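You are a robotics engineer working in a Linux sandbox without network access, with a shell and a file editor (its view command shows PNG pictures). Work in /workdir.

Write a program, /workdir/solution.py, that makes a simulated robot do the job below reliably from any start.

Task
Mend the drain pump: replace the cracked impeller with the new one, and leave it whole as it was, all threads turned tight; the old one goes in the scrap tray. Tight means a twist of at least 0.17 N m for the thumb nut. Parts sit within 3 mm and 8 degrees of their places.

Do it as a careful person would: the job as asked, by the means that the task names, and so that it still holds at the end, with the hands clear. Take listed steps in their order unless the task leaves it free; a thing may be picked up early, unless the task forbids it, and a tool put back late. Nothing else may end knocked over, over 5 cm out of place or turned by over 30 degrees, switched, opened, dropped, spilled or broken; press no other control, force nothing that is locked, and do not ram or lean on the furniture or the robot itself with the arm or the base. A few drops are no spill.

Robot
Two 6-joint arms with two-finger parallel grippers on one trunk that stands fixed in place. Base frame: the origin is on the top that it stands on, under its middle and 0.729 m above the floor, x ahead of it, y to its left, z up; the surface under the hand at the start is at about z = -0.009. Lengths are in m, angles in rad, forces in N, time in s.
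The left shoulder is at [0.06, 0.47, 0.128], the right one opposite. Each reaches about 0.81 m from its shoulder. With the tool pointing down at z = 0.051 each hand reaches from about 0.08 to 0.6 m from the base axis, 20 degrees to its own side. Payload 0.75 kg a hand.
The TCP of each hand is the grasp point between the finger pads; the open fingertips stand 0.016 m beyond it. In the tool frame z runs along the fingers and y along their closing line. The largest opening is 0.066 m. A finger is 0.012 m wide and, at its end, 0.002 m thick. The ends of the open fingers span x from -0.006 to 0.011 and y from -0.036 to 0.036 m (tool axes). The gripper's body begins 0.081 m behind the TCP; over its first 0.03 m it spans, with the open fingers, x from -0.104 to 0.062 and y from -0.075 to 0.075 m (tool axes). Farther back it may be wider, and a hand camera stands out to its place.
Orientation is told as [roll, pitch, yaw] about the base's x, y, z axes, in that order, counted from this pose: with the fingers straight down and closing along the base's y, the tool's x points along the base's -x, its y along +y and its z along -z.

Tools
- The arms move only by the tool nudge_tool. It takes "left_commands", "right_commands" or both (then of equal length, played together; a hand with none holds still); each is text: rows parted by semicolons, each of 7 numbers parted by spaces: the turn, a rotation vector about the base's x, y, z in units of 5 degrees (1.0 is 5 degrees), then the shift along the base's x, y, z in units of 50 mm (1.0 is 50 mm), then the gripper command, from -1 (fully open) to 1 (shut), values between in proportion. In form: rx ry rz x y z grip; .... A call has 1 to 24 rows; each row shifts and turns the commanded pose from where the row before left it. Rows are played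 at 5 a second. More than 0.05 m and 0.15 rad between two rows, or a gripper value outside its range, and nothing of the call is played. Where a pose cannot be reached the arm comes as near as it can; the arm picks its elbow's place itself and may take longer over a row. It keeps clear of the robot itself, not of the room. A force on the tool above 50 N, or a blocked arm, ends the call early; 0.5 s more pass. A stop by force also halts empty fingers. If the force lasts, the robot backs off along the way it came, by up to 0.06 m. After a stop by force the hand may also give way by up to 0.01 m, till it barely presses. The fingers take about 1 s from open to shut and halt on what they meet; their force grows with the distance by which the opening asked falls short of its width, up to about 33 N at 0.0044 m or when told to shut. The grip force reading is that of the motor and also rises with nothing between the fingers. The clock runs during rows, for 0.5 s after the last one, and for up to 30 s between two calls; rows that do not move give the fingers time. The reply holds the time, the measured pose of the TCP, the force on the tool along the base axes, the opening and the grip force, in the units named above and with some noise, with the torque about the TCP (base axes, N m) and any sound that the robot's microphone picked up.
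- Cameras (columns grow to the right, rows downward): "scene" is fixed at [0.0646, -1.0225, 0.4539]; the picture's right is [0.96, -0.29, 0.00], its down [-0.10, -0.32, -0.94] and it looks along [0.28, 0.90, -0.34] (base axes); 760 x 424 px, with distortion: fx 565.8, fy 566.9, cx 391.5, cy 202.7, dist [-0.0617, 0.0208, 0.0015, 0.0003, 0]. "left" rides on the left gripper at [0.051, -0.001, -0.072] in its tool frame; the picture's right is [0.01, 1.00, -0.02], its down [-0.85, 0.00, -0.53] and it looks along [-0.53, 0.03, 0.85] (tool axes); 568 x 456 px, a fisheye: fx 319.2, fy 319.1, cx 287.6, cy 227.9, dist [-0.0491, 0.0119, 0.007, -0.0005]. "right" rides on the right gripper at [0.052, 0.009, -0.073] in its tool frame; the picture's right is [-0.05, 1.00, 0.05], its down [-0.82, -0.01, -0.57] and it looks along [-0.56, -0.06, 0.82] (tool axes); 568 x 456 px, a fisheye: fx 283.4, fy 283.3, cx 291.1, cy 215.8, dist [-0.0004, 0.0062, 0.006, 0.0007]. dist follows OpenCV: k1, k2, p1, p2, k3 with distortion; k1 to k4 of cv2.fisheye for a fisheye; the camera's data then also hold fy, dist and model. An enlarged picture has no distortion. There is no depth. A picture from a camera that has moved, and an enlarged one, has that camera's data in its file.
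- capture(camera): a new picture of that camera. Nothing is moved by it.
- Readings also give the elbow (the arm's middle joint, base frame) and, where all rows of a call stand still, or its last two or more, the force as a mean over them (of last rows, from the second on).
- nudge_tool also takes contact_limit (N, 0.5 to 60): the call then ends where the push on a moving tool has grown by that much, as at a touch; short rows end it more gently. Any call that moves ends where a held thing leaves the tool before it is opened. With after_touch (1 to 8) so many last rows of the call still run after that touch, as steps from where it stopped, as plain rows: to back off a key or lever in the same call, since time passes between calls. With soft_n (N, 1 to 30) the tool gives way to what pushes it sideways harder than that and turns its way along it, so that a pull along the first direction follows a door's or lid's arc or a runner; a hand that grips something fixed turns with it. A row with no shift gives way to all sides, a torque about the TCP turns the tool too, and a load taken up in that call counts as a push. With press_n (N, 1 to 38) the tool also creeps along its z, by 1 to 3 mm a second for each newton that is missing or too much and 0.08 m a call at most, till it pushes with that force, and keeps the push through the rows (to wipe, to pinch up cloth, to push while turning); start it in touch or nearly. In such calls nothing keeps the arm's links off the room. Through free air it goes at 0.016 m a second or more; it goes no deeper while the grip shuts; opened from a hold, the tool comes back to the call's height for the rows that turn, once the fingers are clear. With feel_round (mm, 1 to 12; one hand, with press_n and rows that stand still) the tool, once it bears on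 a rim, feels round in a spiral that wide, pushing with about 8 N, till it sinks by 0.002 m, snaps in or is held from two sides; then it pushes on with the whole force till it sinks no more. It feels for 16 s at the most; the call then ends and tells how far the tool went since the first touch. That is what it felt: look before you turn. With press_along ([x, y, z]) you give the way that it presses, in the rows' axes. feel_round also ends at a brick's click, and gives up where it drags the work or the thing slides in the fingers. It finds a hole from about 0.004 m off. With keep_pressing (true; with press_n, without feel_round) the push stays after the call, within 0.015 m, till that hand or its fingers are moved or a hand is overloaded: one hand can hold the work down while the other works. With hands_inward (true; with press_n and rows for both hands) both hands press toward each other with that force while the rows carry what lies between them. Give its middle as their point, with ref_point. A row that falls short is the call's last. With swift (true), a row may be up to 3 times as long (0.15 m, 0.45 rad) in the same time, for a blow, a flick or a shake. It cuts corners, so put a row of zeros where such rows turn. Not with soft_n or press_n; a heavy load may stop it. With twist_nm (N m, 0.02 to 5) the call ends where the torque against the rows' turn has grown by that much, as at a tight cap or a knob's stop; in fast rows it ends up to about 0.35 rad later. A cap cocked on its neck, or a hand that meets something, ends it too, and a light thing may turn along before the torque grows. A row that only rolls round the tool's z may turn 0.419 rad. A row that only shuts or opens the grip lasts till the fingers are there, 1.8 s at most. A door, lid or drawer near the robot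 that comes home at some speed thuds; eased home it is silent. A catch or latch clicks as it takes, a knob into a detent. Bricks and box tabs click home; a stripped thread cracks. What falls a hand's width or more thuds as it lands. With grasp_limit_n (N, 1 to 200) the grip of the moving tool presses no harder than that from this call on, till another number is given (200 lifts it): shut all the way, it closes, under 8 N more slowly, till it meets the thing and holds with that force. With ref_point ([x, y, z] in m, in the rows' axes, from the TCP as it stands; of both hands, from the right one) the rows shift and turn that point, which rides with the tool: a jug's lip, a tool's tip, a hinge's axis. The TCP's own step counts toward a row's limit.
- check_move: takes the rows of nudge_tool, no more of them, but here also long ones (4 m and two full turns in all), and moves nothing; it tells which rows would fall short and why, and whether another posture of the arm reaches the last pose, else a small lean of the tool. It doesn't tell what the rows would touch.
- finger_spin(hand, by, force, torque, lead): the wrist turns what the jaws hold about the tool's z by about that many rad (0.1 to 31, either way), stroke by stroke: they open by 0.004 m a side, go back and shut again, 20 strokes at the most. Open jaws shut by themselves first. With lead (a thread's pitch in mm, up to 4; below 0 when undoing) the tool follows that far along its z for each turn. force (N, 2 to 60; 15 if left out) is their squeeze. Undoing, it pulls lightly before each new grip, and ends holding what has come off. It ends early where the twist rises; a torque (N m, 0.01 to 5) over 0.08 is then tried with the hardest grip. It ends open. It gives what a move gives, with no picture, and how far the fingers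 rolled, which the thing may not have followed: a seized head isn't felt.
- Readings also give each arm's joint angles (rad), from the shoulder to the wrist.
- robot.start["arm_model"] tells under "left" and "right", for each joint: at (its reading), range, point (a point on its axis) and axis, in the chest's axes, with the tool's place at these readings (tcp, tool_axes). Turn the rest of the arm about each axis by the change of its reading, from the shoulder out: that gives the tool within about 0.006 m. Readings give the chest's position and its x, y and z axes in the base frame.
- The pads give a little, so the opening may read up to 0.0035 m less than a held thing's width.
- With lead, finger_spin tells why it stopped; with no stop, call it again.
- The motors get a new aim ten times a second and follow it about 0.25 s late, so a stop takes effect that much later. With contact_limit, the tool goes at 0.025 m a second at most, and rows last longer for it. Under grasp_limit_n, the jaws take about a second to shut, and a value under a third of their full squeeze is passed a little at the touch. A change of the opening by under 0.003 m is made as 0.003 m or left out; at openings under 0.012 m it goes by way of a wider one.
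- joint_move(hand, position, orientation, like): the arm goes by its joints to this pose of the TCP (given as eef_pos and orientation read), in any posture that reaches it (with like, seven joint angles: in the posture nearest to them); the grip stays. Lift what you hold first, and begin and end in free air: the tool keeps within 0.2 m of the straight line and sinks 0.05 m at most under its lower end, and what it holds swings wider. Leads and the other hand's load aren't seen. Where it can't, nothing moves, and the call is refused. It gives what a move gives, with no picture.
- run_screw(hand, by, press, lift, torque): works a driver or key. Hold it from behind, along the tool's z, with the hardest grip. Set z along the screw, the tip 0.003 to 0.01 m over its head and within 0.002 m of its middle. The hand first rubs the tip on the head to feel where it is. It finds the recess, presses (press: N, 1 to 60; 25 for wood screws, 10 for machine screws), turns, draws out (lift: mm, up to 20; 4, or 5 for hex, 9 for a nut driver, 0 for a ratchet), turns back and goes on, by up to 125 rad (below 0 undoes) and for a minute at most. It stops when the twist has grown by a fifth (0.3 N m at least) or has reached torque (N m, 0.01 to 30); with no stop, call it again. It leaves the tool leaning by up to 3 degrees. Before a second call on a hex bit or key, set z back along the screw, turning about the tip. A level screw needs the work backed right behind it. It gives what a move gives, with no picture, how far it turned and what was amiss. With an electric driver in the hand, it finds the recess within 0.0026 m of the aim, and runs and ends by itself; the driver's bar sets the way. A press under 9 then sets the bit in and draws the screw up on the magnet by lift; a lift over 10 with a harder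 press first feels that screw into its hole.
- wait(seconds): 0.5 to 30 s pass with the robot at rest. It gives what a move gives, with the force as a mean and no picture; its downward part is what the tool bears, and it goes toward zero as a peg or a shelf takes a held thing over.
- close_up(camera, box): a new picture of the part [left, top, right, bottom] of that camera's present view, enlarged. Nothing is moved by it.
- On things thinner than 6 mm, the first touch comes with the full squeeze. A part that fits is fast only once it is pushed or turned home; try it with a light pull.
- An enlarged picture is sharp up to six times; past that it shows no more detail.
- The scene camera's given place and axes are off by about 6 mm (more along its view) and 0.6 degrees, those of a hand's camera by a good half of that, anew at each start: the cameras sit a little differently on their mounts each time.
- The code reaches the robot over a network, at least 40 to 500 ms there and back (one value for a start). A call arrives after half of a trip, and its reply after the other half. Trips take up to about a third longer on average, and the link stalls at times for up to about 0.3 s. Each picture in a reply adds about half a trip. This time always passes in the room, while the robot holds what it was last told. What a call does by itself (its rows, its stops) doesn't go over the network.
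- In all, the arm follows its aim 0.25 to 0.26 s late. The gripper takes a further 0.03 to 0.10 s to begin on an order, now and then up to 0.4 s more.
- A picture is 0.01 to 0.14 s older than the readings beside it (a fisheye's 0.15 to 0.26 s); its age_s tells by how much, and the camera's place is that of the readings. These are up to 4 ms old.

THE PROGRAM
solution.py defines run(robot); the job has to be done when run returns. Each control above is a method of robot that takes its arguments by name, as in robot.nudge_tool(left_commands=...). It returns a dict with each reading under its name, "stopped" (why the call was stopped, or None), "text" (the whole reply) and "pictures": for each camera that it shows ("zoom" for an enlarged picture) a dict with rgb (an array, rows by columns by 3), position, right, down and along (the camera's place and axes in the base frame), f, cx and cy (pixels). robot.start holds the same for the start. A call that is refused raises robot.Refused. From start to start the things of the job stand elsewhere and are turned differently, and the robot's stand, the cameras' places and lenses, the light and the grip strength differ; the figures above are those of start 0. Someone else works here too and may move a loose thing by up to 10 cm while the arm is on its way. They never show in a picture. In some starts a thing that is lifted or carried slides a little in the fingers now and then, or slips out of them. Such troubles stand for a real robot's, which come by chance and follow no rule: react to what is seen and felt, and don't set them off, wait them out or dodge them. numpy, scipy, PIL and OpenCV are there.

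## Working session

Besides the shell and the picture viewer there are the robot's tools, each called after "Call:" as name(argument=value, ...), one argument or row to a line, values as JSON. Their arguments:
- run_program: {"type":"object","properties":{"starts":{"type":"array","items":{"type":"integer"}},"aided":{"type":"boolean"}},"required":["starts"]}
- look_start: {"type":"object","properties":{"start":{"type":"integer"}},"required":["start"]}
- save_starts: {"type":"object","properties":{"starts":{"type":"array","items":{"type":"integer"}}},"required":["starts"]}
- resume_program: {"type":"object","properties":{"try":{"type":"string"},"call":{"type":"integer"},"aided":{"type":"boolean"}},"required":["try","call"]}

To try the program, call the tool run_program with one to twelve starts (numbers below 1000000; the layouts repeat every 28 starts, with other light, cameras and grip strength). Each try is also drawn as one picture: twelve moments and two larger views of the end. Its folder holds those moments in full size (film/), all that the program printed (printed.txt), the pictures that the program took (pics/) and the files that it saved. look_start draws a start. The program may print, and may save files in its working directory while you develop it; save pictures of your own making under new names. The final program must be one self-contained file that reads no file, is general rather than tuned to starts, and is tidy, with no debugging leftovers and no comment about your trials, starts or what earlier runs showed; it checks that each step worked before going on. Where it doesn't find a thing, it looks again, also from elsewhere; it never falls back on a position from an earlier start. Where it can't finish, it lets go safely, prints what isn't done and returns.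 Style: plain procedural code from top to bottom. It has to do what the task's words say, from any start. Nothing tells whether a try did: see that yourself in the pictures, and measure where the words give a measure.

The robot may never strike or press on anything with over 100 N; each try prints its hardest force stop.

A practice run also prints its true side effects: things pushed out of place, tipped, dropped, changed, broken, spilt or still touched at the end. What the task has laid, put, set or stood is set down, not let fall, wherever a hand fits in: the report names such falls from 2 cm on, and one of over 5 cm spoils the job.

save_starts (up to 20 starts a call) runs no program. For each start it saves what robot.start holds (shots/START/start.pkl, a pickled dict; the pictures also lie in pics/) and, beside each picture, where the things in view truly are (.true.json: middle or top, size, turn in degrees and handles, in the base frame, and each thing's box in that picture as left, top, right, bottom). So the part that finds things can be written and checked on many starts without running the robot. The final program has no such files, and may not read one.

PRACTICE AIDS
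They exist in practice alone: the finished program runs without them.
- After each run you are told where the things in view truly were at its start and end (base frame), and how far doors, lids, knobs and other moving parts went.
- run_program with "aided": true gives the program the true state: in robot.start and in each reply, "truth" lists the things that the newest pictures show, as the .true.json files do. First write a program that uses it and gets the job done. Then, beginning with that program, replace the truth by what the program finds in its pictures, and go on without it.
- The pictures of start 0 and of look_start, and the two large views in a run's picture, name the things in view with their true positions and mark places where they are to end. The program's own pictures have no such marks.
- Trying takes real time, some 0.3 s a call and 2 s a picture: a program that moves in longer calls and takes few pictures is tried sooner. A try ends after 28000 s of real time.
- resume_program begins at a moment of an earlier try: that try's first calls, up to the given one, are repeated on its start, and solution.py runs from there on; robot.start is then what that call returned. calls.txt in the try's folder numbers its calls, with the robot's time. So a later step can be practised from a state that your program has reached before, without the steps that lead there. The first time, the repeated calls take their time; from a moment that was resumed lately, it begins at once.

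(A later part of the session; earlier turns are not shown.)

```bash
cd /workdir && python3 build.py final && wc solution.py && sed -n 1,420p solution.py
```

```text
unused globals []
 1646 10899 79052 solution.py
import cv2
import numpy as np
from numpy.lib.stride_tricks import sliding_window_view
from scipy.linalg import block_diag
from scipy.spatial import ConvexHull

MM = 0.001
DEG = np.pi / 180
UP = np.array([0.0, 0.0, 1.0])
FINGERS_DOWN = np.diag([-1.0, 1.0, -1.0])


# ---------------------------------------------------------------- poses

def rot(vector):
    return cv2.Rodrigues(np.asarray(vector, float))[0]


def rotvec(R):
    v = np.array([R[2, 1] - R[1, 2], R[0, 2] - R[2, 0], R[1, 0] - R[0, 1]]) / 2
    sine, cosine = np.linalg.norm(v), (np.trace(R) - 1) / 2
    if cosine < -0.9:
        return cv2.Rodrigues(np.ascontiguousarray(R))[0].ravel()
    return v * (np.arctan2(sine, cosine) / sine if sine > 1e-12 else 1.0)


def pose(position=(0, 0, 0), R=None):
    T = np.eye(4)
    T[:3, 3] = position
    if R is not None:
        T[:3, :3] = R
    return T


def level(position, yaw):
    return pose(position, rot(UP * yaw))


def inv(T):
    return pose(-T[:3, :3].T @ T[:3, 3], T[:3, :3].T)


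def apply(T, points):
    return np.asarray(points, float) @ T[:3, :3].T + T[:3, 3]


def shifted(T, by):
    return pose(T[:3, 3] + by, T[:3, :3])


def plus(T, step):
    """T after a shift step[:3] and a turn step[3:] about its own origin."""
    return pose(T[:3, 3] + step[:3], rot(step[3:]) @ T[:3, :3])


def minus(A, B):
    """The step that takes B to A."""
    return np.r_[A[:3, 3] - B[:3, 3], rotvec(A[:3, :3] @ B[:3, :3].T)]


def unit(v):
    return v / np.maximum(np.linalg.norm(v, axis=-1, keepdims=True), 1e-12)


def size(v):
    return float(np.linalg.norm(v))


def wrap(angle, period=2 * np.pi):
    return (angle + period / 2) % period - period / 2


def yaw_of(T):
    return float(np.arctan2(-T[0, 1], T[1, 1]))


def tilt_of(T):
    return float(np.arccos(np.clip(T[2, 2], -1, 1)))


def swing(a, b):
    """The smallest rotation that takes direction a to direction b."""
    axis = np.cross(a, b)
    return rot(unit(axis) * np.arctan2(size(axis), np.dot(a, b)))


# ---------------------------------------------------------------- shapes (given in mm)

def path(points, spacing=1.5):
    """Evenly spaced rows of [point, direction] along a polyline."""
    points = np.asarray(points, float)
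    steps = np.diff(points, axis=0)
    ends = np.r_[0, np.cumsum(np.linalg.norm(steps, axis=1))]
    count = max(2, int(round(ends[-1] / spacing)))
    at = (np.arange(count) + 0.5) * ends[-1] / count
    k = np.searchsorted(ends, at) - 1
    along = unit(steps[k])
    return np.c_[points[k] + along * (at - ends[k])[:, None], along]


def ring(radius, z, y=0.0, count=None):
    count = count or int(np.clip(4 * radius, 28, 120))
    a = np.arange(count) * 2 * np.pi / count
    return np.c_[radius * np.cos(a), y + radius * np.sin(a), np.full(count, z), -np.sin(a), np.cos(a), 0 * a]


def piece(edges=(), corners=None, sides=()):
    """Sharp edges, the corners of a convex body that hides what is behind it, and round sides."""
    return {"edges": list(edges), "bodies": [] if corners is None else [np.asarray(corners, float)],
            "sides": list(sides)}


def cylinder(radius, z0, z1, y=0.0, hole=0.0, top_radius=None, foot=True, top=True):
    upper = top_radius or radius
    edges = [ring(upper, z1, y)] * top + [ring(radius, z0, y)] * foot + [ring(hole, z1, y)] * bool(hole)
    corners = np.r_[ring(radius, z0, y, 24), ring(upper, z1, y, 24)][:, :3]
    return piece(edges, corners, [np.array([0, y, z0, radius, 0, y, z1, upper])])


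def prism(outline, z0, z1, spacing=2.0, foot=True):
    outline = np.asarray(outline, float)
    low, high = (np.c_[outline, np.full(len(outline), z)] for z in (z0, z1))
    edges = [path(np.r_[face, face[:1]], spacing) for face in [high] + [low] * foot]
    if len(outline) == 4:
        edges += [path([a, b], spacing) for a, b in zip(low, high)]
    return piece(edges, np.r_[low, high])


def block(x0, x1, y0, y1, z0, z1, spacing=2.0, foot=True):
    return prism([(x0, y0), (x1, y0), (x1, y1), (x0, y1)], z0, z1, spacing, foot)


def wall(line, thickness, z0, z1):
    """The pieces of a thin upright wall along a curved line."""
    out = unit(np.cross(np.gradient(line, axis=0), UP)) * thickness / 2
    tops, feet = ([line + side * out + UP * z for side in (-1, 1)] for z in (z1, z0))
    edges = [path(np.r_[top, foot[-1:]], 1.8) for top, foot in zip(tops, feet)] + [path(foot, 3.5) for foot in feet]
    return [piece(edges)] + [piece(corners=np.vstack([e[k:k + 3:2] for e in tops + feet])) for k in range(0, len(line) - 2, 2)]


def round_outline(circles):
    """The outline of a band stretched round circles (x, y, radius)."""
    points = np.vstack([ring(r, 0, y, 72)[:, :2] + (x, 0) for x, y, r in circles])
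    return points[ConvexHull(points).vertices]


def placed(pieces, T):
    R = T[:3, :3]
    return [{"edges": [np.c_[apply(T, e[:, :3]), e[:, 3:] @ R.T] for e in p["edges"]],
             "bodies": [apply(T, b) for b in p["bodies"]],
             "sides": [np.r_[apply(T, s[:3]), s[3], apply(T, s[4:7]), s[7]] for s in p["sides"]]} for p in pieces]


def shape(pieces, scale=1.0):
    """Pieces joined into one model, in metres."""
    k = scale * MM
    bodies = [b * k for p in pieces for b in p["bodies"]]
    faces = [np.unique(ConvexHull(b).equations.round(7), axis=0) for b in bodies]
    edges = [e for p in pieces for e in p["edges"]] + [np.zeros((0, 6))]
    return {"edges": np.vstack(edges) * [k, k, k, 1, 1, 1], "sides": [s * k for p in pieces for s in p["sides"]],
            "faces": np.vstack(faces + [np.zeros((0, 4))]), "first": np.cumsum([0] + [len(f) for f in faces])[:-1]}


def hidden(model, points, eye, margin=-0.15 * MM):
    """Which points the model's bodies hide from the eye (all in the model's frame)."""
    if not len(model["faces"]) or not len(points):
        return np.zeros(len(points), bool)
    normals, offsets = model["faces"][:, :3], model["faces"][:, 3] - margin
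    at_point = (points @ normals.T + offsets).astype(np.float32)
    change = (normals @ eye + offsets).astype(np.float32) - at_point
    change[change == 0] = 1e-12
    crossing = -at_point / change
    enter = np.maximum.reduceat(np.where(change < 0, crossing, 0), model["first"], axis=1)
    leave = np.minimum.reduceat(np.where(change > 0, crossing, 1), model["first"], axis=1)
    return (np.maximum(enter, 0) < np.minimum(leave, 1)).any(axis=1)


def outlines(model, eye):
    """The model's sharp edges and the outlines of its round sides, as seen from the eye."""
    rows = [model["edges"]]
    for side in model["sides"]:
        a, b = side[:3], side[4:7]
        axis = unit(b - a)
        height = (eye - a) @ axis
        out = eye - a - height * axis
        cosine = (side[3] + (side[7] - side[3]) * height / size(b - a)) / max(size(out), 1e-9)
        if abs(cosine) < 0.9:
            for sign in (-1, 1):
                way = cosine * unit(out) + sign * np.sqrt(1 - cosine ** 2) * np.cross(axis, unit(out))
                rows.append(path([a + way * side[3], b + way * side[7]], 2 * MM))
    return np.vstack(rows)


# ---------------------------------------------------------------- the pump's parts, each with its foot at z = 0

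STUD_Y, STUD_TOP = 52.0, 125.9
COVER = [block(-23.9, 23.9, -64, 64, 0, 7.7), cylinder(12.93, 7.7, 24.7, top=False),
         cylinder(14.16, 24.7, 31.85, hole=10.87, top_radius=12.5), piece([ring(4, 7.7, y) for y in (-STUD_Y, STUD_Y)])]
NUT = [cylinder(7, 0.3, 5.4, top=False), cylinder(12.3, 5.4, 15.8, hole=3.5), piece([ring(4.4, 0)])]
NUT_FACES = np.array([0, 47, 90, 180]) * DEG
KNURL = ring(1, 0, count=72)[:, :3] * [[1 if mark == "^" else 0.96] for mark in
                                       "^^_^^^__^^__^__^^^__^^_^^^_^^^_^^^_^^^__^^__^^_^^__^^__^^___^___^___^^__"]
KNURLED_NUT = [piece([path(np.r_[KNURL, KNURL[:1]] * radius + UP * z, 0.5)
                      for radius, z in ((12.5, 5.35), (12.5, 15.5), (12.1, 16), (3.66, 16))], cylinder(12, 5.5, 15.9)["bodies"][0]),
               NUT[0], piece([ring(radius, 0, count=60) for radius in (4.4, 6.6)])]
OUTLET = [cylinder(9.52, 36, 62.9, top=False, foot=False), cylinder(10.67, 62.9, 70, hole=7.35, top_radius=9)]
HOUSING = ([cylinder(36.4, 0, 21.45), cylinder(21.67, 21.45, 37.85, hole=13.74)]
           + [block(-11, 11, side * 35, side * 63.9, 0, 7.6) for side in (-1, 1)]
           + [cylinder(8.9, 7.6, 37.65, side * STUD_Y, hole=4) for side in (-1, 1)]
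           + placed(OUTLET, pose((0, 0, 11.25), rot((0, -np.pi / 2, 0)))))
VANE = wall([rot(UP * (0.527 + 0.61 * t))[:, 0] * (7.6 + 18.2 * t) for t in np.linspace(0, 1, 9)], 1.6, 2.2, 12.5)
IMPELLER = ([cylinder(26, 0, 2.2), cylinder(8, 2.2, 21.2, hole=3.4, foot=False)]
            + [p for k in range(6) for p in placed(VANE, level((0, 0, 0), k * np.pi / 3))])
FLANGE = round_outline([(0, 0, 43.9)] + [(x, y, 7.65) for x in (-9.15, 9.15) for y in (-59.05, 59.05)])
STUDS = {side: [cylinder(2.87, 68, 124.4, side * STUD_Y, top=False),
                cylinder(2.87, 124.4, STUD_TOP, side * STUD_Y, top_radius=2, foot=False)] for side in (-1, 1)}
MOTOR = ([block(-49.5, 59.4, -74.45, 74.45, 0, 6.6, 3, foot=False), block(-30.5, 30.5, -30.1, 30.1, 6.6, 33.4, 4),
          piece(corners=block(28, 57, -30, 30, 6, 36)["bodies"][0]), cylinder(23.5, 33.4, 60.3, top=False, foot=False),
          prism(FLANGE, 60.3, 68), piece([ring(30.9, 70.7, count=90), ring(28.05, 70.55, count=90)])]
         + STUDS[-1] + STUDS[1])
TRAY = [prism(round_outline([(x, y, radius) for x in (-34, 34) for y in (-49, 49)]), 0, 22, spacing, foot=False)
        for radius, spacing in ((16, 2), (12, 6))]

# seat: its place on the motor; pin: how far the shaft or stud reaches up from there; width: across the fingers;
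# tips: the fingertips' height on it; turns: its symmetry
PARTS = {
    "old impeller": {"pieces": IMPELLER, "seat": (0, 0, 70.4), "pin": 19, "width": 16, "tips": 14.5, "top": 21.5, "turns": 6},
    "new impeller": {"pieces": IMPELLER, "seat": (0, 0, 70.4), "pin": 19, "width": 16, "tips": 14.5, "top": 21.5, "turns": 6},
    "housing": {"pieces": HOUSING, "seat": (0, 0, 68), "pin": 58, "width": 43.3, "tips": 25, "top": 38, "turns": 1},
    "cover": {"pieces": COVER, "seat": (0, 0, 105.8), "pin": 20.1, "width": 27, "tips": 15, "top": 32, "turns": 2},
    "left nut": {"pieces": NUT, "seat": (0, STUD_Y, 113.7), "pin": 12.2, "width": 24.6, "tips": 5, "top": 16, "turns": 0},
    "right nut": {"pieces": NUT, "seat": (0, -STUD_Y, 113.7), "pin": 12.2, "width": 24.6, "tips": 5, "top": 16, "turns": 0},
}

# Where the parts are best laid aside, in the pump's frame.
ASIDE = {"left nut": (0.1, 0.14, 0), "right nut": (0.09, -0.1, 0), "cover": (0.04, 0.21, 0), "housing": (-0.05, 0.2, 0),
         "old impeller": (-0.03, -0.14, 0), "new impeller": (-0.06, -0.14, 0)}

# The hand, in the tool's frame.
FINGERTIP = 15.8 * MM
PAD_MIDDLE = 3.0 * MM
NUT_AXIS = 2.0 * MM
WIDEST = 0.066
WRIST_END = 2.85
STEEPEST = 38 * DEG


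def finger_shape(gap):
    """Both fingers in the tool's frame, with the edges that the hand's camera sees in outline."""
    outline = np.array([(-14.3, 3.64, -20), (-1.35, 0, 15.8), (8.68, 0, 15.8), (8.68, 1.6, 15.8), (15.5, 18.15, -20)])
    wedge = np.r_[outline, [(-1.35, 1.6, 15.8), (-29, 7.7, -60), (23.3, 7.7, -60), (23.3, 37, -60), (-29, 37, -60)]]
    knuckle = np.array([(x, y, z) for x in (-30, 20) for y in (12, 42) for z in (-24, -60)])
    pieces = []
    for side in (-1, 1):
        flip, out = (1, side, 1), (0, side * (gap / 2 / MM - 0.1), 0)
        pieces += [piece([path(outline * flip + out, 0.6)], wedge * flip + out), piece([], knuckle * flip + out)]
    return shape(pieces)


# ---------------------------------------------------------------- fitting a model's edges to a picture

def pixels(picture, points):
    """Where points of the camera's frame fall in a picture."""
    if picture.get("model") == "fisheye":
        off_axis = np.maximum(np.hypot(points[:, 0], points[:, 1]), 1e-9)
        angle = np.minimum(np.arctan2(off_axis, points[:, 2]), 1.4)
        bent = angle * np.polyval(np.r_[picture["dist"][::-1], 1], angle ** 2)
        flat = points[:, :2] * (bent / off_axis)[:, None]
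    else:
        flat = points[:, :2] / np.maximum(points[:, 2:], 1e-3)
    return flat * (picture["f"], picture.get("fy", picture["f"])) + (picture["cx"] - 0.5, picture["cy"] - 0.5)


def sample(image, uv):
    uv = np.asarray(uv, np.float32)
    grid = uv if uv.ndim == 3 else uv[None]
    got = cv2.remap(image, grid[..., 0], grid[..., 1], cv2.INTER_LINEAR)
    return got if uv.ndim == 3 else got[0]


def prepared(picture):
    """A picture with its colour gradients, in units of a clear edge."""
    image = cv2.GaussianBlur(np.sqrt(picture["rgb"].astype(np.float32) + 8), (0, 0), 1.0)
    gx, gy = cv2.Scharr(image, -1, 1, 0) / 32, cv2.Scharr(image, -1, 0, 1) / 32
    grain = np.median(np.sqrt((gx ** 2 + gy ** 2).sum(axis=2)))
    clear = np.float32(0.05 + 3 * grain)
    return dict(picture, gx=gx / clear, gy=gy / clear, maps={})


def visible(picture, model, T, blockers=(), most=900):
    """Edge points of a model at pose T (camera frame) that the picture should show."""
    rows = outlines(model, inv(T)[:3, 3])
    rows = rows[::max(1, len(rows) // (2 * most))]
    points = apply(T, rows[:, :3])
    uv = pixels(picture, points)
    keep = (points[:, 2] > 0.02) & (uv > 4).all(axis=1) & (uv < np.array(picture["rgb"].shape[1::-1]) - 5).all(axis=1)
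    keep &= np.linalg.norm(np.cross(unit(points), rows[:, 3:] @ T[:3, :3].T), axis=1) > 0.25
    keep[keep] = ~hidden(model, rows[keep, :3], inv(T)[:3, 3])
    for other, at in blockers:
        back = inv(at)
        keep[keep] = ~hidden(other, apply(back, points[keep]), back[:3, 3], 0.7 * MM)
    return rows[keep]


def projected(picture, rows, T):
    points = apply(T, rows[:, :3])
    uv = pixels(picture, points)
    along = unit(pixels(picture, points + rows[:, 3:] @ T[:3, :3].T * 1e-4) - uv)
    return points, uv, np.c_[-along[:, 1], along[:, 0]]


def edges_across(picture, uv, normals, reach):
    """For each point: the offsets along its normal at which like-directed edges lie, and their strengths."""
    steps = np.arange(-reach - 1, reach + 2, dtype=float)
    grid = uv[:, None] + normals[:, None] * steps[None, :, None]
    gx, gy = sample(picture["gx"], grid), sample(picture["gy"], grid)
    nx, ny = normals[:, None, :1], normals[:, None, 1:]
    across = np.linalg.norm(gx * nx + gy * ny, axis=2)
    askew = np.linalg.norm(gx * ny - gy * nx, axis=2)[:, 1:-1]
    before, here, after = across[:, :-2], across[:, 1:-1], across[:, 2:]
    peak = (here > before) & (here >= after)
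    offsets = steps[1:-1] + peak * 0.5 * (after - before) / np.maximum(2 * here - before - after, 1e-6)
    return offsets, peak * np.clip(here - 1.5 * askew - 0.15, 0, 3)


def tie(up, across, height, tilt, turn):
    """The information in a pose that is known to within these spreads."""
    along = np.outer(up, up)
    flat = np.eye(3) - along
    return block_diag(flat / across ** 2 + along / height ** 2, flat / tilt ** 2 + along / turn ** 2)


def fit(picture, model, T, blockers, prior, reach=8):
    """Refines the pose T of a model. Gives the pose, the share of its edges found, and the fit's information."""
    first = T
    result = {"pose": T, "score": 0.0, "count": 0, "info": np.zeros((6, 6))}
    for widths in ([0.6 * reach, 0.45 * reach, 0.3 * reach], [0.25 * reach + 0.5, 1.8, 1.3], [1.0, 0.8, 0.8]):
        rows = visible(picture, model, T, blockers)
        if len(rows) < 25:
            return result
        points, uv, normals = projected(picture, rows, T)
        moves = [np.eye(3)[k] + 0 * points for k in range(3)] + [np.cross(np.eye(3)[k], points - T[:3, 3]) for k in range(3)]
        J = np.stack([((pixels(picture, points + 1e-5 * m) - uv) * normals).sum(axis=1) / 1e-5 for m in moves], axis=1)
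        offsets, strengths = edges_across(picture, uv, normals, int(2 * widths[0]) + 2)
        step = np.zeros(6)
        for width in np.repeat(widths, 2):
            likely = strengths * np.exp(-0.5 * ((offsets - (J @ step)[:, None]) / width) ** 2)
            best = likely.argmax(axis=1)[:, None]
            weight = np.take_along_axis(likely, best, 1)[:, 0]
            weight = weight / np.maximum(np.take_along_axis(strengths, best, 1)[:, 0], 1)
            weighted = J.T * weight / (2 * width) ** 2
            info = weighted @ J
            step = np.linalg.solve(info + prior, weighted @ np.take_along_axis(offsets, best, 1)[:, 0] - prior @ minus(T, first))
        T = plus(T, step)
    near = np.abs(offsets - (J @ step)[:, None]) < 1.3
    found = np.minimum(2 * (strengths * near).max(axis=1), 1)
    return {"pose": T, "score": float(found.mean()), "count": len(rows), "info": info}


def edge_maps(picture, cell):
    """For eight directions: how near each cell of the picture lies to an edge of that direction."""
    if cell not in picture["maps"]:
        gx, gy = picture["gx"], picture["gy"]
        xx, xy, yy = (gx * gx).sum(axis=2), (gx * gy).sum(axis=2), (gy * gy).sum(axis=2)
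        maps = []
        for angle in np.arange(8) * np.pi / 8:
            c, s = np.float32(np.cos(angle)), np.float32(np.sin(angle))
            across = np.maximum(c * c * xx + 2 * c * s * xy + s * s * yy, 0)
            strength = np.sqrt(across) - 1.8 * np.sqrt(np.maximum(xx + yy - across, 0))
            strength = cv2.dilate(np.clip(2 * strength - 0.9, 0, 1), np.ones((cell | 1, cell | 1), np.uint8))
            strength = cv2.GaussianBlur(strength, (0, 0), 0.6 * cell)[::cell, ::cell]
            maps.append(strength - 0.7 * cv2.blur(strength, (13, 13)))
        picture["maps"][cell] = np.array(maps)
    return picture["maps"][cell]


def search(picture, model, guesses, up, span, blockers, slack, keep=3, cell=3):
    """Slides each guessed pose by up to span across the direction up, and fits the best matches."""
    found = []
    for T in guesses:
        rows = visible(picture, model, T, blockers, most=200)
        if len(rows) < 25:
            continue
        points, uv, normals = projected(picture, rows, T)
        middle = points.mean(axis=0)
        ways = swing(UP, up if up[2] > 0 else -up)[:, :2].T
        per_metre = (pixels(picture, middle + ways * 1e-4) - pixels(picture, middle[None])) / 1e-4
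        half = int(np.clip(span * np.linalg.norm(per_metre, axis=1).max() / cell, 1, 45))
        maps = np.pad(edge_maps(picture, cell), ((0, 0), (half, half + 1), (half, half + 1)))
        direction = np.round(np.arctan2(normals[:, 1], normals[:, 0]) * 8 / np.pi).astype(int) % 8
        u, v = np.round(uv / cell).astype(int).T
        scores = sliding_window_view(maps, (2 * half + 1,) * 2, axis=(1, 2))[direction, v, u].sum(axis=0) / (len(rows) + 20)
        row, column = np.unravel_index(scores.argmax(), scores.shape)
        slide = np.linalg.solve(per_metre.T, (np.array([column, row]) - half) * cell) @ ways
        found.append((scores.max(), shifted(T, slide)))
    found.sort(key=lambda f: -f[0])
    fits = [fit(picture, model, T, blockers, tie(up, *slack), reach=2 * cell + 1) for _, T in found[:keep]]
    return sorted(fits, key=lambda f: -f["score"] * f["count"] / (f["count"] + 20))


# ---------------------------------------------------------------- the arms

JOINTS = [0, 1, 3, 4, 5, 6]
USUAL_JOINTS = np.array([1.1, 0.3, 1.3, 0.0, 1.6, 0.8])
DEAD_BAND = np.array([0.005, 0.0115, 0.01, 0.0015, 0.001, 0.006])
JITTER = np.array([0.0012, 0.002, 0.003, 0.001, 0.001, 0.002])
STIFFNESS = np.array([75.0, 250.0, 190.0, 65.0, 90.0, 15.0])

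# The calibration holds, for each arm, joint offsets, their drift with the angle and the camera's error on its
# mount; then the size of the pump's parts and the pump's place (x, y, z, yaw).
SLOTS = {"left": 0, "right": 18}
SCALE, PUMP = 36, slice(37, 41)
ARM_SPREAD = [0.02, 0.012, 0.015, 0.05, 0.035, 0.04] + [0.008] * 5 + [0.002] + [0.0003] * 3 + [0.002] * 3


def forward(arm, q):
    """The tool's pose at these joint angles, and its Jacobian."""
    model = arm["model"]
    T, axes, points = arm["chest"], [], []
    for angle, j in zip(q, JOINTS):
```

```bash
cd /workdir && sed -n 420,900p solution.py
```

```text
    for angle, j in zip(q, JOINTS):
        axis, point = unit(np.array(model["axis"][j])), np.array(model["point"][j])
        axes.append(T[:3, :3] @ axis)
        points.append(apply(T, point))
        R = rot(axis * (angle - model["at"][j]))
        T = T @ pose(point - R @ point, R)
    T = T @ pose(model["tcp"], squared(np.transpose(model["tool_axes"])))
    return T, np.c_[np.cross(axes, T[:3, 3] - points), axes].T


def squared(R):
    u, _, vt = np.linalg.svd(R)
    return u @ vt


def within_range(arm, q):
    low, high = np.array(arm["model"]["range"])[JOINTS].T
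    return np.clip(q, low + [0.02, 0.02, 0.3, 0.02, 0.02, 0.02], high - 0.02)


def joints_for(arm, T, q):
    """The joint angles near q that bring the tool to T, or as near to it as the arm reaches."""
    weights = np.array([1, 1, 1, 0.2, 0.2, 0.2])
    for _ in range(40):
        now, J = forward(arm, q)
        miss, J = minus(T, now) * weights, J * weights[:, None]
        for _ in range(3):
            step = np.linalg.solve(J.T @ J + 1e-6 * np.eye(6), J.T @ miss)
            J = J * (np.abs(within_range(arm, q + np.sign(step)) - within_range(arm, q)) > 1e-9)
        q, before = within_range(arm, q + step / max(1.0, np.abs(step).max() / 0.3)), q
        if size(q - before) < 1e-6:
            break
    return q


def joint_error(x, arm, q):
    own = x[SLOTS[arm["name"]]:]
    return own[:6] + own[6:12] * (q - USUAL_JOINTS)


def tool_pose(job, arm, x=None):
    """Where the tool truly is."""
    x = job["x"] if x is None else x
    return forward(arm, arm["q"] + joint_error(x, arm, arm["q"]))[0]


def camera_mount(job, arm, x=None):
    x = job["x"] if x is None else x
    return plus(np.eye(4), x[SLOTS[arm["name"]]:][12:18]) @ arm["camera"]


def camera_pose(job, arm, x=None):
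    return tool_pose(job, arm, x) @ camera_mount(job, arm, x)


def hand(position, yaw, lean=(0, 0, 0)):
    """A tool pose with the fingers down."""
    return pose(position, rot(lean) @ rot(UP * yaw) @ FINGERS_DOWN)


def leaning(yaw, lean):
    """The tool's axes with the fingers pointing toward yaw by lean."""
    return rot(UP * yaw) @ rot((0, -lean, 0)) @ FINGERS_DOWN


def hand_angles(arm, T):
    """The yaw (within the wrist's range) and the lean of a tool pose."""
    lean = swing(UP, -T[:3, 2])
    facing = heading(arm, T[:3, 3])
    return facing + wrap(yaw_of(lean.T @ T[:3, :3]) - facing), rotvec(lean)


def heading(arm, point):
    """The yaw at which the wrist stands in the middle of its range over that point."""
    return float(np.arctan2(point[1] - arm["shoulder"][1], point[0] - arm["shoulder"][0]))


def distance(arm, point):
    return size(np.asarray(point)[:2] - arm["shoulder"][:2])


def take_readings(job, reply):
    for name, arm in job["arms"].items():
        roll, pitch, yaw = reply[name + "_orientation"]
        arm["read"] = pose(reply[name + "_eef_pos"], rot((0, 0, yaw)) @ rot((0, pitch, 0)) @ rot((roll, 0, 0)) @ FINGERS_DOWN)
        rounded = np.array(reply[name + "_joint angles"])[JOINTS]
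        T, J = forward(arm, rounded)
        arm["q"] = rounded + np.linalg.solve(J.T @ J + 0.02 ** 2 * np.eye(6), J.T @ minus(arm["read"], T))
        arm["gap"] = reply[name + "_finger_gap"]
        arm["force"] = np.array(reply[name + "_contact_force"])
        arm["torque"] = np.array(reply[name + "_ft_torque"])
    return reply


def sag(arm, q):
    """By how much each joint's aim has to lead it to bear the arm's weight."""
    forearm = np.sin(q[1] + q[2])
    return np.array([0, -0.013 * forearm - 0.019 * np.sin(q[1]), -0.012 * forearm, 0, 0.002, 0]) + arm["trim"]


def note_lead(arm):
    """Where each joint's aim stands in the band of its friction, from -1 to 1."""
    arm["lead"] = np.clip((arm["aim"] - arm["q"] - sag(arm, arm["q"])) / DEAD_BAND, -1, 1)


def play(job, arm, aims, grips=None, **limits):
    """Plays a row for each set of joint aims. A stop, or a part that slips away, interrupts the step."""
    rows = []
    for q, grip in zip(aims, grips or [arm["grip"]] * len(aims)):
        T = forward(arm, q)[0]
        step = minus(T, forward(arm, arm["aim"])[0])
        only_roll = size(np.cross(step[3:], T[:3, 2])) < 0.008
        count = int(max(size(step[:3]) / 0.048, size(step[3:]) / (0.41 if only_roll else 0.145))) + 1
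        numbers = np.r_[step[3:] / (5 * DEG * count), step[:3] / (0.05 * count), grip]
        rows += [" ".join(f"{n:.5f}" for n in numbers)] * count
        arm["aim"], arm["grip"] = q, grip
    for first in range(0, len(rows), 24):
        commands = {arm["name"] + "_commands": "; ".join(rows[first:first + 24])}
        reply = take_readings(job, job["robot"].nudge_tool(**commands, **limits))
        if reply["stopped"] or "out of reach" in reply["text"]:
            raise InterruptedError(reply["stopped"] or f"the {arm['name']} hand did not reach its aim")
    if arm["holds"] and not gripping(job, arm):
        raise InterruptedError(f"the {arm['holds']} slipped out of the fingers")


def gripping(job, arm):
    return arm["gap"] > 0.3 * PARTS[arm["holds"]]["width"] * mm(job)


def aim_anew(job, arm):
    """Sets the arm's aim to where the arm stands, since a stop leaves it unknown."""
    take_readings(job, job["robot"].wait(seconds=1))
    aim = within_range(arm, arm["q"] + sag(arm, arm["q"]))
    T = forward(arm, aim)[0]
    R = T[:3, :3] @ FINGERS_DOWN
    angles = np.array([np.arctan2(R[2, 1], R[2, 2]), -np.arcsin(R[2, 0]), np.arctan2(R[1, 0], R[0, 0])])
    take_readings(job, job["robot"].joint_move(hand=arm["name"], position=T[:3, 3].tolist(), orientation=angles.tolist(),
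                                               like=np.insert(aim, 2, 0).tolist()))
    arm["aim"] = aim
    note_lead(arm)


def glide(job, arm, goals, pace=0.03):
    """Moves the tool through free air in straight lines between true poses, by about pace metres a row."""
    now, last, lead = tool_pose(job, arm), arm["q"], arm["lead"]
    q = last + joint_error(job["x"], arm, last)
    aims = []
    for goal in goals:
        (yaw0, lean0), (yaw1, lean1) = hand_angles(arm, now), hand_angles(arm, goal)
        shift = goal[:3, 3] - now[:3, 3]
        count = int(max(size(shift) / pace, np.hypot(yaw1 - yaw0, size(lean1 - lean0)) / 0.09)) + 2
        for share in (1 - np.cos(np.pi * np.arange(1, count + 1) / count)) / 2:
            q = joints_for(arm, hand(now[:3, 3] + share * shift, yaw0 + share * (yaw1 - yaw0), lean0 + share * (lean1 - lean0)), q)
            station = q - joint_error(job["x"], arm, q - joint_error(job["x"], arm, q))
            lead, last = np.clip(lead + (station - last) / 0.003, -1, 1), station
            aims.append(within_range(arm, station + sag(arm, station) + 0.8 * DEAD_BAND * lead))
        now = goal
    play(job, arm, aims + aims[-1:])
    found = arm["aim"] - arm["q"] - sag(arm, arm["q"])
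    arm["trim"] = arm["trim"] + 0.3 * np.clip(found - DEAD_BAND * lead, -0.012, 0.012)
    note_lead(arm)


def miss_of(job, arm, goal, tip):
    """The shift and turn that would take the point tip beyond the TCP to where goal has it."""
    return minus(goal @ pose(UP * tip), tool_pose(job, arm) @ pose(UP * tip))


def inch(job, arm, miss, tip, allowed):
    """Makes one short move of the point tip beyond the TCP, sparing the joints that stick as far as is allowed."""
    now, J = forward(arm, arm["q"] + joint_error(job["x"], arm, arm["q"]))
    J = np.r_[J[:3] + np.cross(J[3:].T, now[:3, 2] * tip).T, J[3:]] / allowed[:, None]
    choices = []
    for pick in range(16):
        used = np.array([pick & 1, pick & 2, pick & 4, 1, 1, pick & 8]) > 0
        step = np.zeros(6)
        step[used] = np.linalg.lstsq(J[:, used], miss / allowed, rcond=None)[0]
        left = np.abs(miss / allowed - J @ step).max()
        choices.append((max(left - 0.7, 0) * 20 + left + 0.3 * np.sum((J * JITTER)[:, used] ** 2), step))
    step = min(choices, key=lambda c: c[0])[1]
    lead = np.where(np.abs(step) > 0.0004, np.sign(step), np.clip(arm["lead"], -0.6, 0.6))
    start, slack = arm["q"], 0.85 * DEAD_BAND * (lead - arm["lead"])
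    count = int(size(miss[:3]) / (3 * MM)) + 1
    play(job, arm, [within_range(arm, arm["aim"] + slack + step * min(k / count, 1)) for k in range(1, count + 2)])
    slid = arm["q"] - start
    arm["lead"] = np.where(np.abs(slid) > 0.0025, np.sign(slid), np.clip(arm["lead"] + (step + slack - slid) / DEAD_BAND, -1, 1))


def settle(job, arm, goal, tip, across):
    """Brings the point tip beyond the TCP to within across of where goal has it."""
    allowed = np.array([across, across, 1.3 * MM, 0.9 * DEG, 0.9 * DEG, 8 * DEG])
    for _ in range(8):
        miss = miss_of(job, arm, goal, tip)
        if (np.abs(miss) < allowed).all():
            break
        inch(job, arm, miss, tip, allowed)


def slide(job, arm, shift):
    """Shifts the aim without turning it, which the arm follows most smoothly, and takes up the first joint's slack."""
    start, J = forward(arm, arm["aim"])
    swivel, before, lead = np.linalg.solve(J, np.r_[shift, 0, 0, 0])[0], arm["q"][0], arm["lead"][0]
    slack = 0.55 * DEAD_BAND[0] * (np.sign(swivel) - lead) * (abs(swivel) > 0.0007)
    count = int(size(shift) / (3 * MM)) + 1
    play(job, arm, [joints_for(arm, shifted(start, J[:3, 0] * slack + shift * min(k / count, 1)), arm["aim"])
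                    for k in range(1, count + 2)])
    note_lead(arm)
    slid = arm["q"][0] - before
    arm["lead"][0] = np.sign(slid) if abs(slid) > 0.0012 else np.clip(lead + (swivel + slack) / DEAD_BAND[0], -1, 1)


def creep(job, arm, goal, tip=FINGERTIP, stride=8 * MM, force=5.0, leeway=0.0):
    """Goes straight up or down to goal in short strides, till force resists. Gives the way that is left."""
    miss = miss_of(job, arm, goal, tip)
    way, behind, drag = np.sign(miss[2]), 0.0, 3.0
    turning_round = way * arm["lead"][2] > -0.2
    while way * miss[2] > 0.8 * MM:
        before = way * miss[2]
        asked = min(stride, max(0.6 * before, min(before, 2.5 * MM)))
        shift = np.r_[unit(miss[:2]) * np.clip(0.9 * (size(miss[:2]) - leeway), 0, 1.8 * MM), way * asked]
        if turning_round:
            inch(job, arm, np.r_[shift, 0, 0, 0], tip, np.array([0.5 * MM, 0.5 * MM, 0.8 * MM, DEG, DEG, DEG]))
        else:
            slide(job, arm, shift)
        miss, turning_round = miss_of(job, arm, goal, tip), False
        behind = max(behind + asked - before + way * miss[2], 0)
        resistance = -way * arm["force"][2]
        if behind < 1.2 * MM:
            drag = np.clip(resistance, 2, 6)
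        elif behind > 2 * MM and resistance > drag + force or behind > 16 * MM:
            break
    return way * miss[2]


def drive(job, arm, goal, tip, most):
    """Goes straight up or down to goal against a tight fit, with a force that grows to most. Gives the way that is left."""
    miss = miss_of(job, arm, goal, tip)
    way, newtons, bound = np.sign(miss[2]), 2.0, np.array([0.4 * MM, 0.4 * MM, 3 * MM, 0.008, 0.008, 0])
    while way * miss[2] > 0.8 * MM and newtons <= most:
        before, J = way * miss[2], forward(arm, arm["q"] + joint_error(job["x"], arm, arm["q"]))[1]
        step = np.linalg.solve(J, np.clip(miss, -bound, bound))
        lead = step + DEAD_BAND * np.clip(step / 0.002, -0.85, 0.85) + way * newtons * J[2] / STIFFNESS
        play(job, arm, [within_range(arm, arm["q"] + sag(arm, arm["q"]) + lead)] * 2)
        note_lead(arm)
        miss = miss_of(job, arm, goal, tip)
        newtons += 3.0 * (before - way * miss[2] < min(1.5 * MM, before / 2))
    return way * miss[2]


def grip_for(gap):
    return float(np.clip(1 - 2 * gap / WIDEST, -1, 1))


def set_fingers(job, arm, gap):
    if abs(grip_for(gap) - arm["grip"]) > 0.02:
        play(job, arm, [arm["aim"]] * 2, [grip_for(gap)] * 2)


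def ease(job, arm, gap=None):
    """Stops pushing and lets the arm hang where it is; then opens the fingers to gap."""
    aim = arm["q"] + sag(arm, arm["q"]) + DEAD_BAND * (0, -0.4, 0, 0, 0, 0)
    arm["holds"] = arm["holds"] if gap is None else None
    play(job, arm, [aim] * 3, [arm["grip"]] * 2 + [arm["grip"] if gap is None else grip_for(gap)])
    note_lead(arm)


def push(job, arm, newtons):
    """Bears straight down on what the hand touches."""
    torques = -newtons * forward(arm, arm["q"] + joint_error(job["x"], arm, arm["q"]))[1][2]
    lead = torques / STIFFNESS + DEAD_BAND * np.clip(torques / 0.5, -0.5, 0.5)
    play(job, arm, [within_range(arm, arm["q"] + sag(arm, arm["q"]) + lead)] * 3)
    note_lead(arm)


def wrist_angle(arm):
    return arm["side"] * arm["aim"][5]


def roll(job, arm, to, rise=0.0, **limits):
    """Rolls the wrist to the angle to (anticlockwise from above), round the axis of a nut between the pads.
    Gives the twist that resists, beyond the wrist's own friction."""
    first, turn = arm["aim"], to - wrist_angle(arm)
    start, J = forward(arm, first)
    count = int(abs(turn) / 0.4) + 1
    aims = []
    for share in np.arange(1, count + 1) / count:
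        orbit = apply(start @ level((NUT_AXIS, 0, 0), -turn * share), (-NUT_AXIS, 0, 0)) - start[:3, 3]
        wrist = np.linalg.solve(J[:2, 3:5], orbit[:2])
        aims.append(first + np.r_[0, rise * share / J[2, 1], 0, wrist, arm["side"] * turn * share])
    play(job, arm, aims + aims[-1:], **limits)
    note_lead(arm)
    twist = -np.sign(turn) * arm["torque"][2] - arm["rub"]
    if not arm["holds"] and abs(turn) > 0.15:
        arm["rub"] += 0.2 * np.clip(twist, -0.08, 0.08)
    return twist


# ---------------------------------------------------------------- looking with the hands' cameras

# How far a fit may stray from its guess: across, in height, in tilt and in turn.
FREE = (0.02, 0.02, 5 * DEG, 5 * DEG)


def mm(job):
    """The length, in metres, of a model's millimetre."""
    return job["x"][SCALE] * MM


def pump_pose(job, x=None):
    place = (job["x"] if x is None else x)[PUMP]
    return level(place[:3], place[3])


def pump_shape(job, without=None, vague=None):
    """The motor with what is fitted to it. An impeller, which may turn, and the vague part only hide what is behind them."""
    pieces = list(MOTOR)
    for name, part in PARTS.items():
        if name != without and name in job["fitted"] + [vague]:
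            own = placed(part["pieces"], pose(part["seat"]))
            pieces += [dict(p, edges=[], sides=[]) for p in own] if name == vague or "impeller" in name else own
    return shape(pieces, job["x"][SCALE])


def part_shape(job, name):
    return shape(TRAY) if name == "tray" else shape(PARTS[name]["pieces"], job["x"][SCALE])


def seat(job, name):
    return pump_pose(job) @ pose(np.array(PARTS[name]["seat"]) * mm(job))


def zoom(job, arm, points, margin):
    """An enlarged picture of these points (camera frame) and the margin round them."""
    points = points[points[:, 2] > 0.02]
    if not len(points):
        points = np.array([[0, 0, 0.1]])
    flat, extra = points[:, :2] / points[:, 2:], margin / points[:, 2:]
    low, high = np.clip((flat - extra).min(axis=0), -1.2, 1.0), np.clip((flat + extra).max(axis=0), -1.0, 1.2)
    corners = pixels(arm["lens"], np.array([[a[0], b[1], 1] for a in (low, high) for b in (low, high)]))
    first = np.array([corners[:2, 0].max(), corners[::2, 1].max()])
    last = np.array([corners[2:, 0].min(), corners[1::2, 1].min()])
    frame = np.array(arm["lens"]["rgb"].shape[1::-1]) - 1
    first = np.clip(np.minimum(first, (first + last) / 2 - 20), 0, frame - 40)
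    last = np.clip(last, first + 40, frame)
    reply = job["robot"].close_up(camera=arm["name"], box=[int(v) for v in np.r_[first, last]])
    return prepared(reply["pictures"]["zoom"])


def in_the_way(job, arm, held=True, pump=None):
    """What may hide a thing from the hand's camera: the fingers nearby, what they hold, and the pump."""
    view = inv(camera_pose(job, arm))
    blockers = [(finger_shape(either["gap"]), view @ tool_pose(job, either)) for either in job["arms"].values()
                if size(minus(either["read"], arm["read"])[:3]) < 0.15]
    if held and arm["holds"]:
        blockers.append((part_shape(job, arm["holds"]), view @ tool_pose(job, arm) @ arm["hold"]))
    if pump:
        blockers.append((pump, view @ pump_pose(job)))
    return blockers


def calibrate_camera(job, arm):
    """Finds the camera's true place on the hand from the outline of the fingers."""
    for gap, yaw in ((WIDEST, 0.0), (0.05, -0.6), (WIDEST, -1.2)):
        glide(job, arm, [hand((0.22, 0.24 * arm["side"], 0.28), yaw * arm["side"])])
        set_fingers(job, arm, gap)
        back, fingers = inv(arm["camera"]), finger_shape(arm["gap"])
        picture = zoom(job, arm, apply(back, fingers["edges"][:, :3][fingers["edges"][:, 2] > 0]), 0.012)
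        guesses = [shifted(back, UP * depth * MM) for depth in range(-24, 25, 2)]
        fits = search(picture, fingers, guesses, UP, 0.015, (), (4 * MM, 4 * MM, 0.12 * DEG, 0.12 * DEG), keep=4)
        if fits and fits[0]["score"] > 0.75:
            arm["camera"] = inv(fits[0]["pose"])
            return
    raise RuntimeError(f"the {arm['name']} camera does not show its fingers clearly")


def learn(job, arm, found, may_have_moved):
    """Corrects the calibration and the pump's place by a fit of the pump (a Kalman step)."""
    start, spread = job["x"], job["spread"].copy()
    offsets = SLOTS[arm["name"]] + np.arange(6)
    spread[offsets, offsets] += 0.0003 ** 2
    # A refitted housing and cover sit a little aside on their studs, so the pump then fits its model less well.
    doubt = 16 if "new impeller" in job["fitted"] and "housing" in job["fitted"] else 1

    def surprise(x):
        expected = inv(camera_pose(job, arm, x)) @ pump_pose(job, x)
        return minus(found["pose"], pose(expected[:3, 3] * start[SCALE] / x[SCALE], expected[:3, :3]))

    for loose in ([True] if may_have_moved else [False, True]):
        spread[PUMP, PUMP] += loose * np.diag([0.02, 0.02, 0.0001, 0.2]) ** 2
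        x = start
        for _ in range(3):
            miss = surprise(x)
            H = np.transpose([(miss - surprise(x + step)) / 1e-6 for step in 1e-6 * np.eye(len(x))])
            noise = np.linalg.inv(found["info"] + np.eye(6)) + 0.0007 ** 2 * H[:, offsets] @ H[:, offsets].T
            weight = np.linalg.inv(H @ spread @ H.T + doubt * noise)
            miss = miss + H @ (x - start)
            x = start + spread @ H.T @ weight @ miss
        if miss @ weight @ miss < (80 if loose else 60 / doubt):
            spread -= spread @ H.T @ weight @ H @ spread
            job["x"], job["spread"] = x, (spread + spread.T) / 2
            return True
    return False


def fit_pump(job, arm, span, turn=42 * DEG, vague=None):
    """The fit of the pump within span and turn of where it was, or None."""
    model, blockers = pump_shape(job, vague=vague), in_the_way(job, arm)
    view, was = inv(camera_pose(job, arm)), pump_pose(job)
    picture = zoom(job, arm, apply(view @ was, model["edges"][:, :3]), span)
    tiles = np.arange(-(span // 0.05), span // 0.05 + 1) * 0.06
    turns = np.arange(-1, 2) * 2.5 * DEG if span < 0.015 else np.arange(-turn, turn + DEG, 6 * DEG)
    guesses = [view @ shifted(was, (x, y, 0)) @ level((0, 0, 0), angle) for x in tiles for y in tiles for angle in turns]
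    fits = search(picture, model, guesses, view[:3, 2], min(span, 0.04), blockers, FREE, 2 if span < 0.015 else 6)
    if fits and span >= 0.015:
        fits = [fit(picture, model, fits[0]["pose"], blockers, tie(UP, *FREE))]
    return fits[0] if fits and fits[0]["score"] > 0.55 and fits[0]["count"] > 50 else None


def look_at_pump(job, arm, span=0.008, may_have_moved=True, **options):
    """Looks for the pump within span of where it was, and learns from the sight. Whether it is there."""
    found = fit_pump(job, arm, span, **options)
    return bool(found) and found["count"] > 100 * may_have_moved and learn(job, arm, found, may_have_moved)


def calibrate_arm(job, arm):
    """Looks at the pump from several sides, which shows how the joints' readings are off and how large the parts are."""
    side, seen = arm["side"], 0
    for x, y, z, yaw in ((0.0, 0.11, 0.27, 0.2), (-0.05, 0.05, 0.21, -0.5), (0.03, 0.08, 0.21, 1.6),
                         (0.0, 0.04, 0.185, 0.5), (-0.02, 0.08, 0.25, 0.9), (0.02, 0.1, 0.23, 0.0)):
        if seen < 4:
            glide(job, arm, [hand(pump_pose(job)[:3, 3] + (x, y * side, z), -yaw * side)])
            seen += look_at_pump(job, arm, 0.012 if seen > 1 else 0.035, False) or look_at_pump(job, arm, 0.11)
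    if seen < 4:
        raise RuntimeError(f"the {arm['name']} camera does not show the pump clearly")


# ---------------------------------------------------------------- finding loose things and free places

LOOSE = (0.01, 0.008, 10 * DEG, 10 * DEG)
HELD = (3 * MM, 3 * MM, 4 * DEG, 4 * DEG)
BOARD = 0.011
TWINS = {"old impeller": "new impeller", "new impeller": "old impeller", "left nut": "right nut", "right nut": "left nut"}


def travel(job, arm, goal):
    """Goes to goal round the robot's mast, at a height at which the fingers, and what they hold, clear the pump."""
    now = tool_pose(job, arm)
    hang = max(FINGERTIP, arm["hold"][2, 3] if arm["holds"] else 0)
    top = max([STUD_TOP] + [PARTS[name]["seat"][2] + PARTS[name]["top"] for name in job["fitted"]])
    height = pump_pose(job)[2, 3] + top * mm(job) + hang + 0.018
    legs = [[now], [goal]]
    if size(goal[:2, 3] - now[:2, 3]) > 0.012 or size(minus(goal, now)[3:]) > 0.15:
        for leg in legs:
            place = leg[0][:3, 3]
            if place[2] < height - 0.003:
                leg.append(shifted(leg[-1], UP * (height - place[2])))
            if size(place[:2]) < 0.15:
                leg.append(shifted(leg[-1], unit(place * (1, 1, 0)) * (0.19 - size(place[:2]))))
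    glide(job, arm, legs[0][1:] + legs[1][::-1])


def rest(job, arm):
    now, goal = tool_pose(job, arm), hand((0.2, 0.3 * arm["side"], 0.29), -0.7 * arm["side"])
    if size(hand_angles(arm, now)[1]) > 0.7:
        glide(job, arm, [now @ pose(-UP * 0.08), goal], pace=0.02)
    elif size(minus(goal, now)[:3]) > 0.03:
        travel(job, arm, goal)


def take_turn(job, name):
    """The arm of that name, with the other one out of its way."""
    rest(job, job["arms"]["left" if name == "right" else "right"])
    return job["arms"][name]


def overlook(job, arm, spot, reach):
    """A picture from high above, past anything in the fingers, of what lies within reach of a spot on the table."""
    yaw, ahead = (-arm["side"] * np.pi / 2, -0.04) if arm["holds"] else (heading(arm, spot), 0.05)
    x, y = np.clip(spot[:2] - ahead * rot(UP * yaw)[:2, 0], (0.12, -0.33), (0.33, 0.33))
    travel(job, arm, hand((x, arm["side"] * max(arm["side"] * y, 0.02), 0.28), yaw))
    if not arm["holds"]:
```

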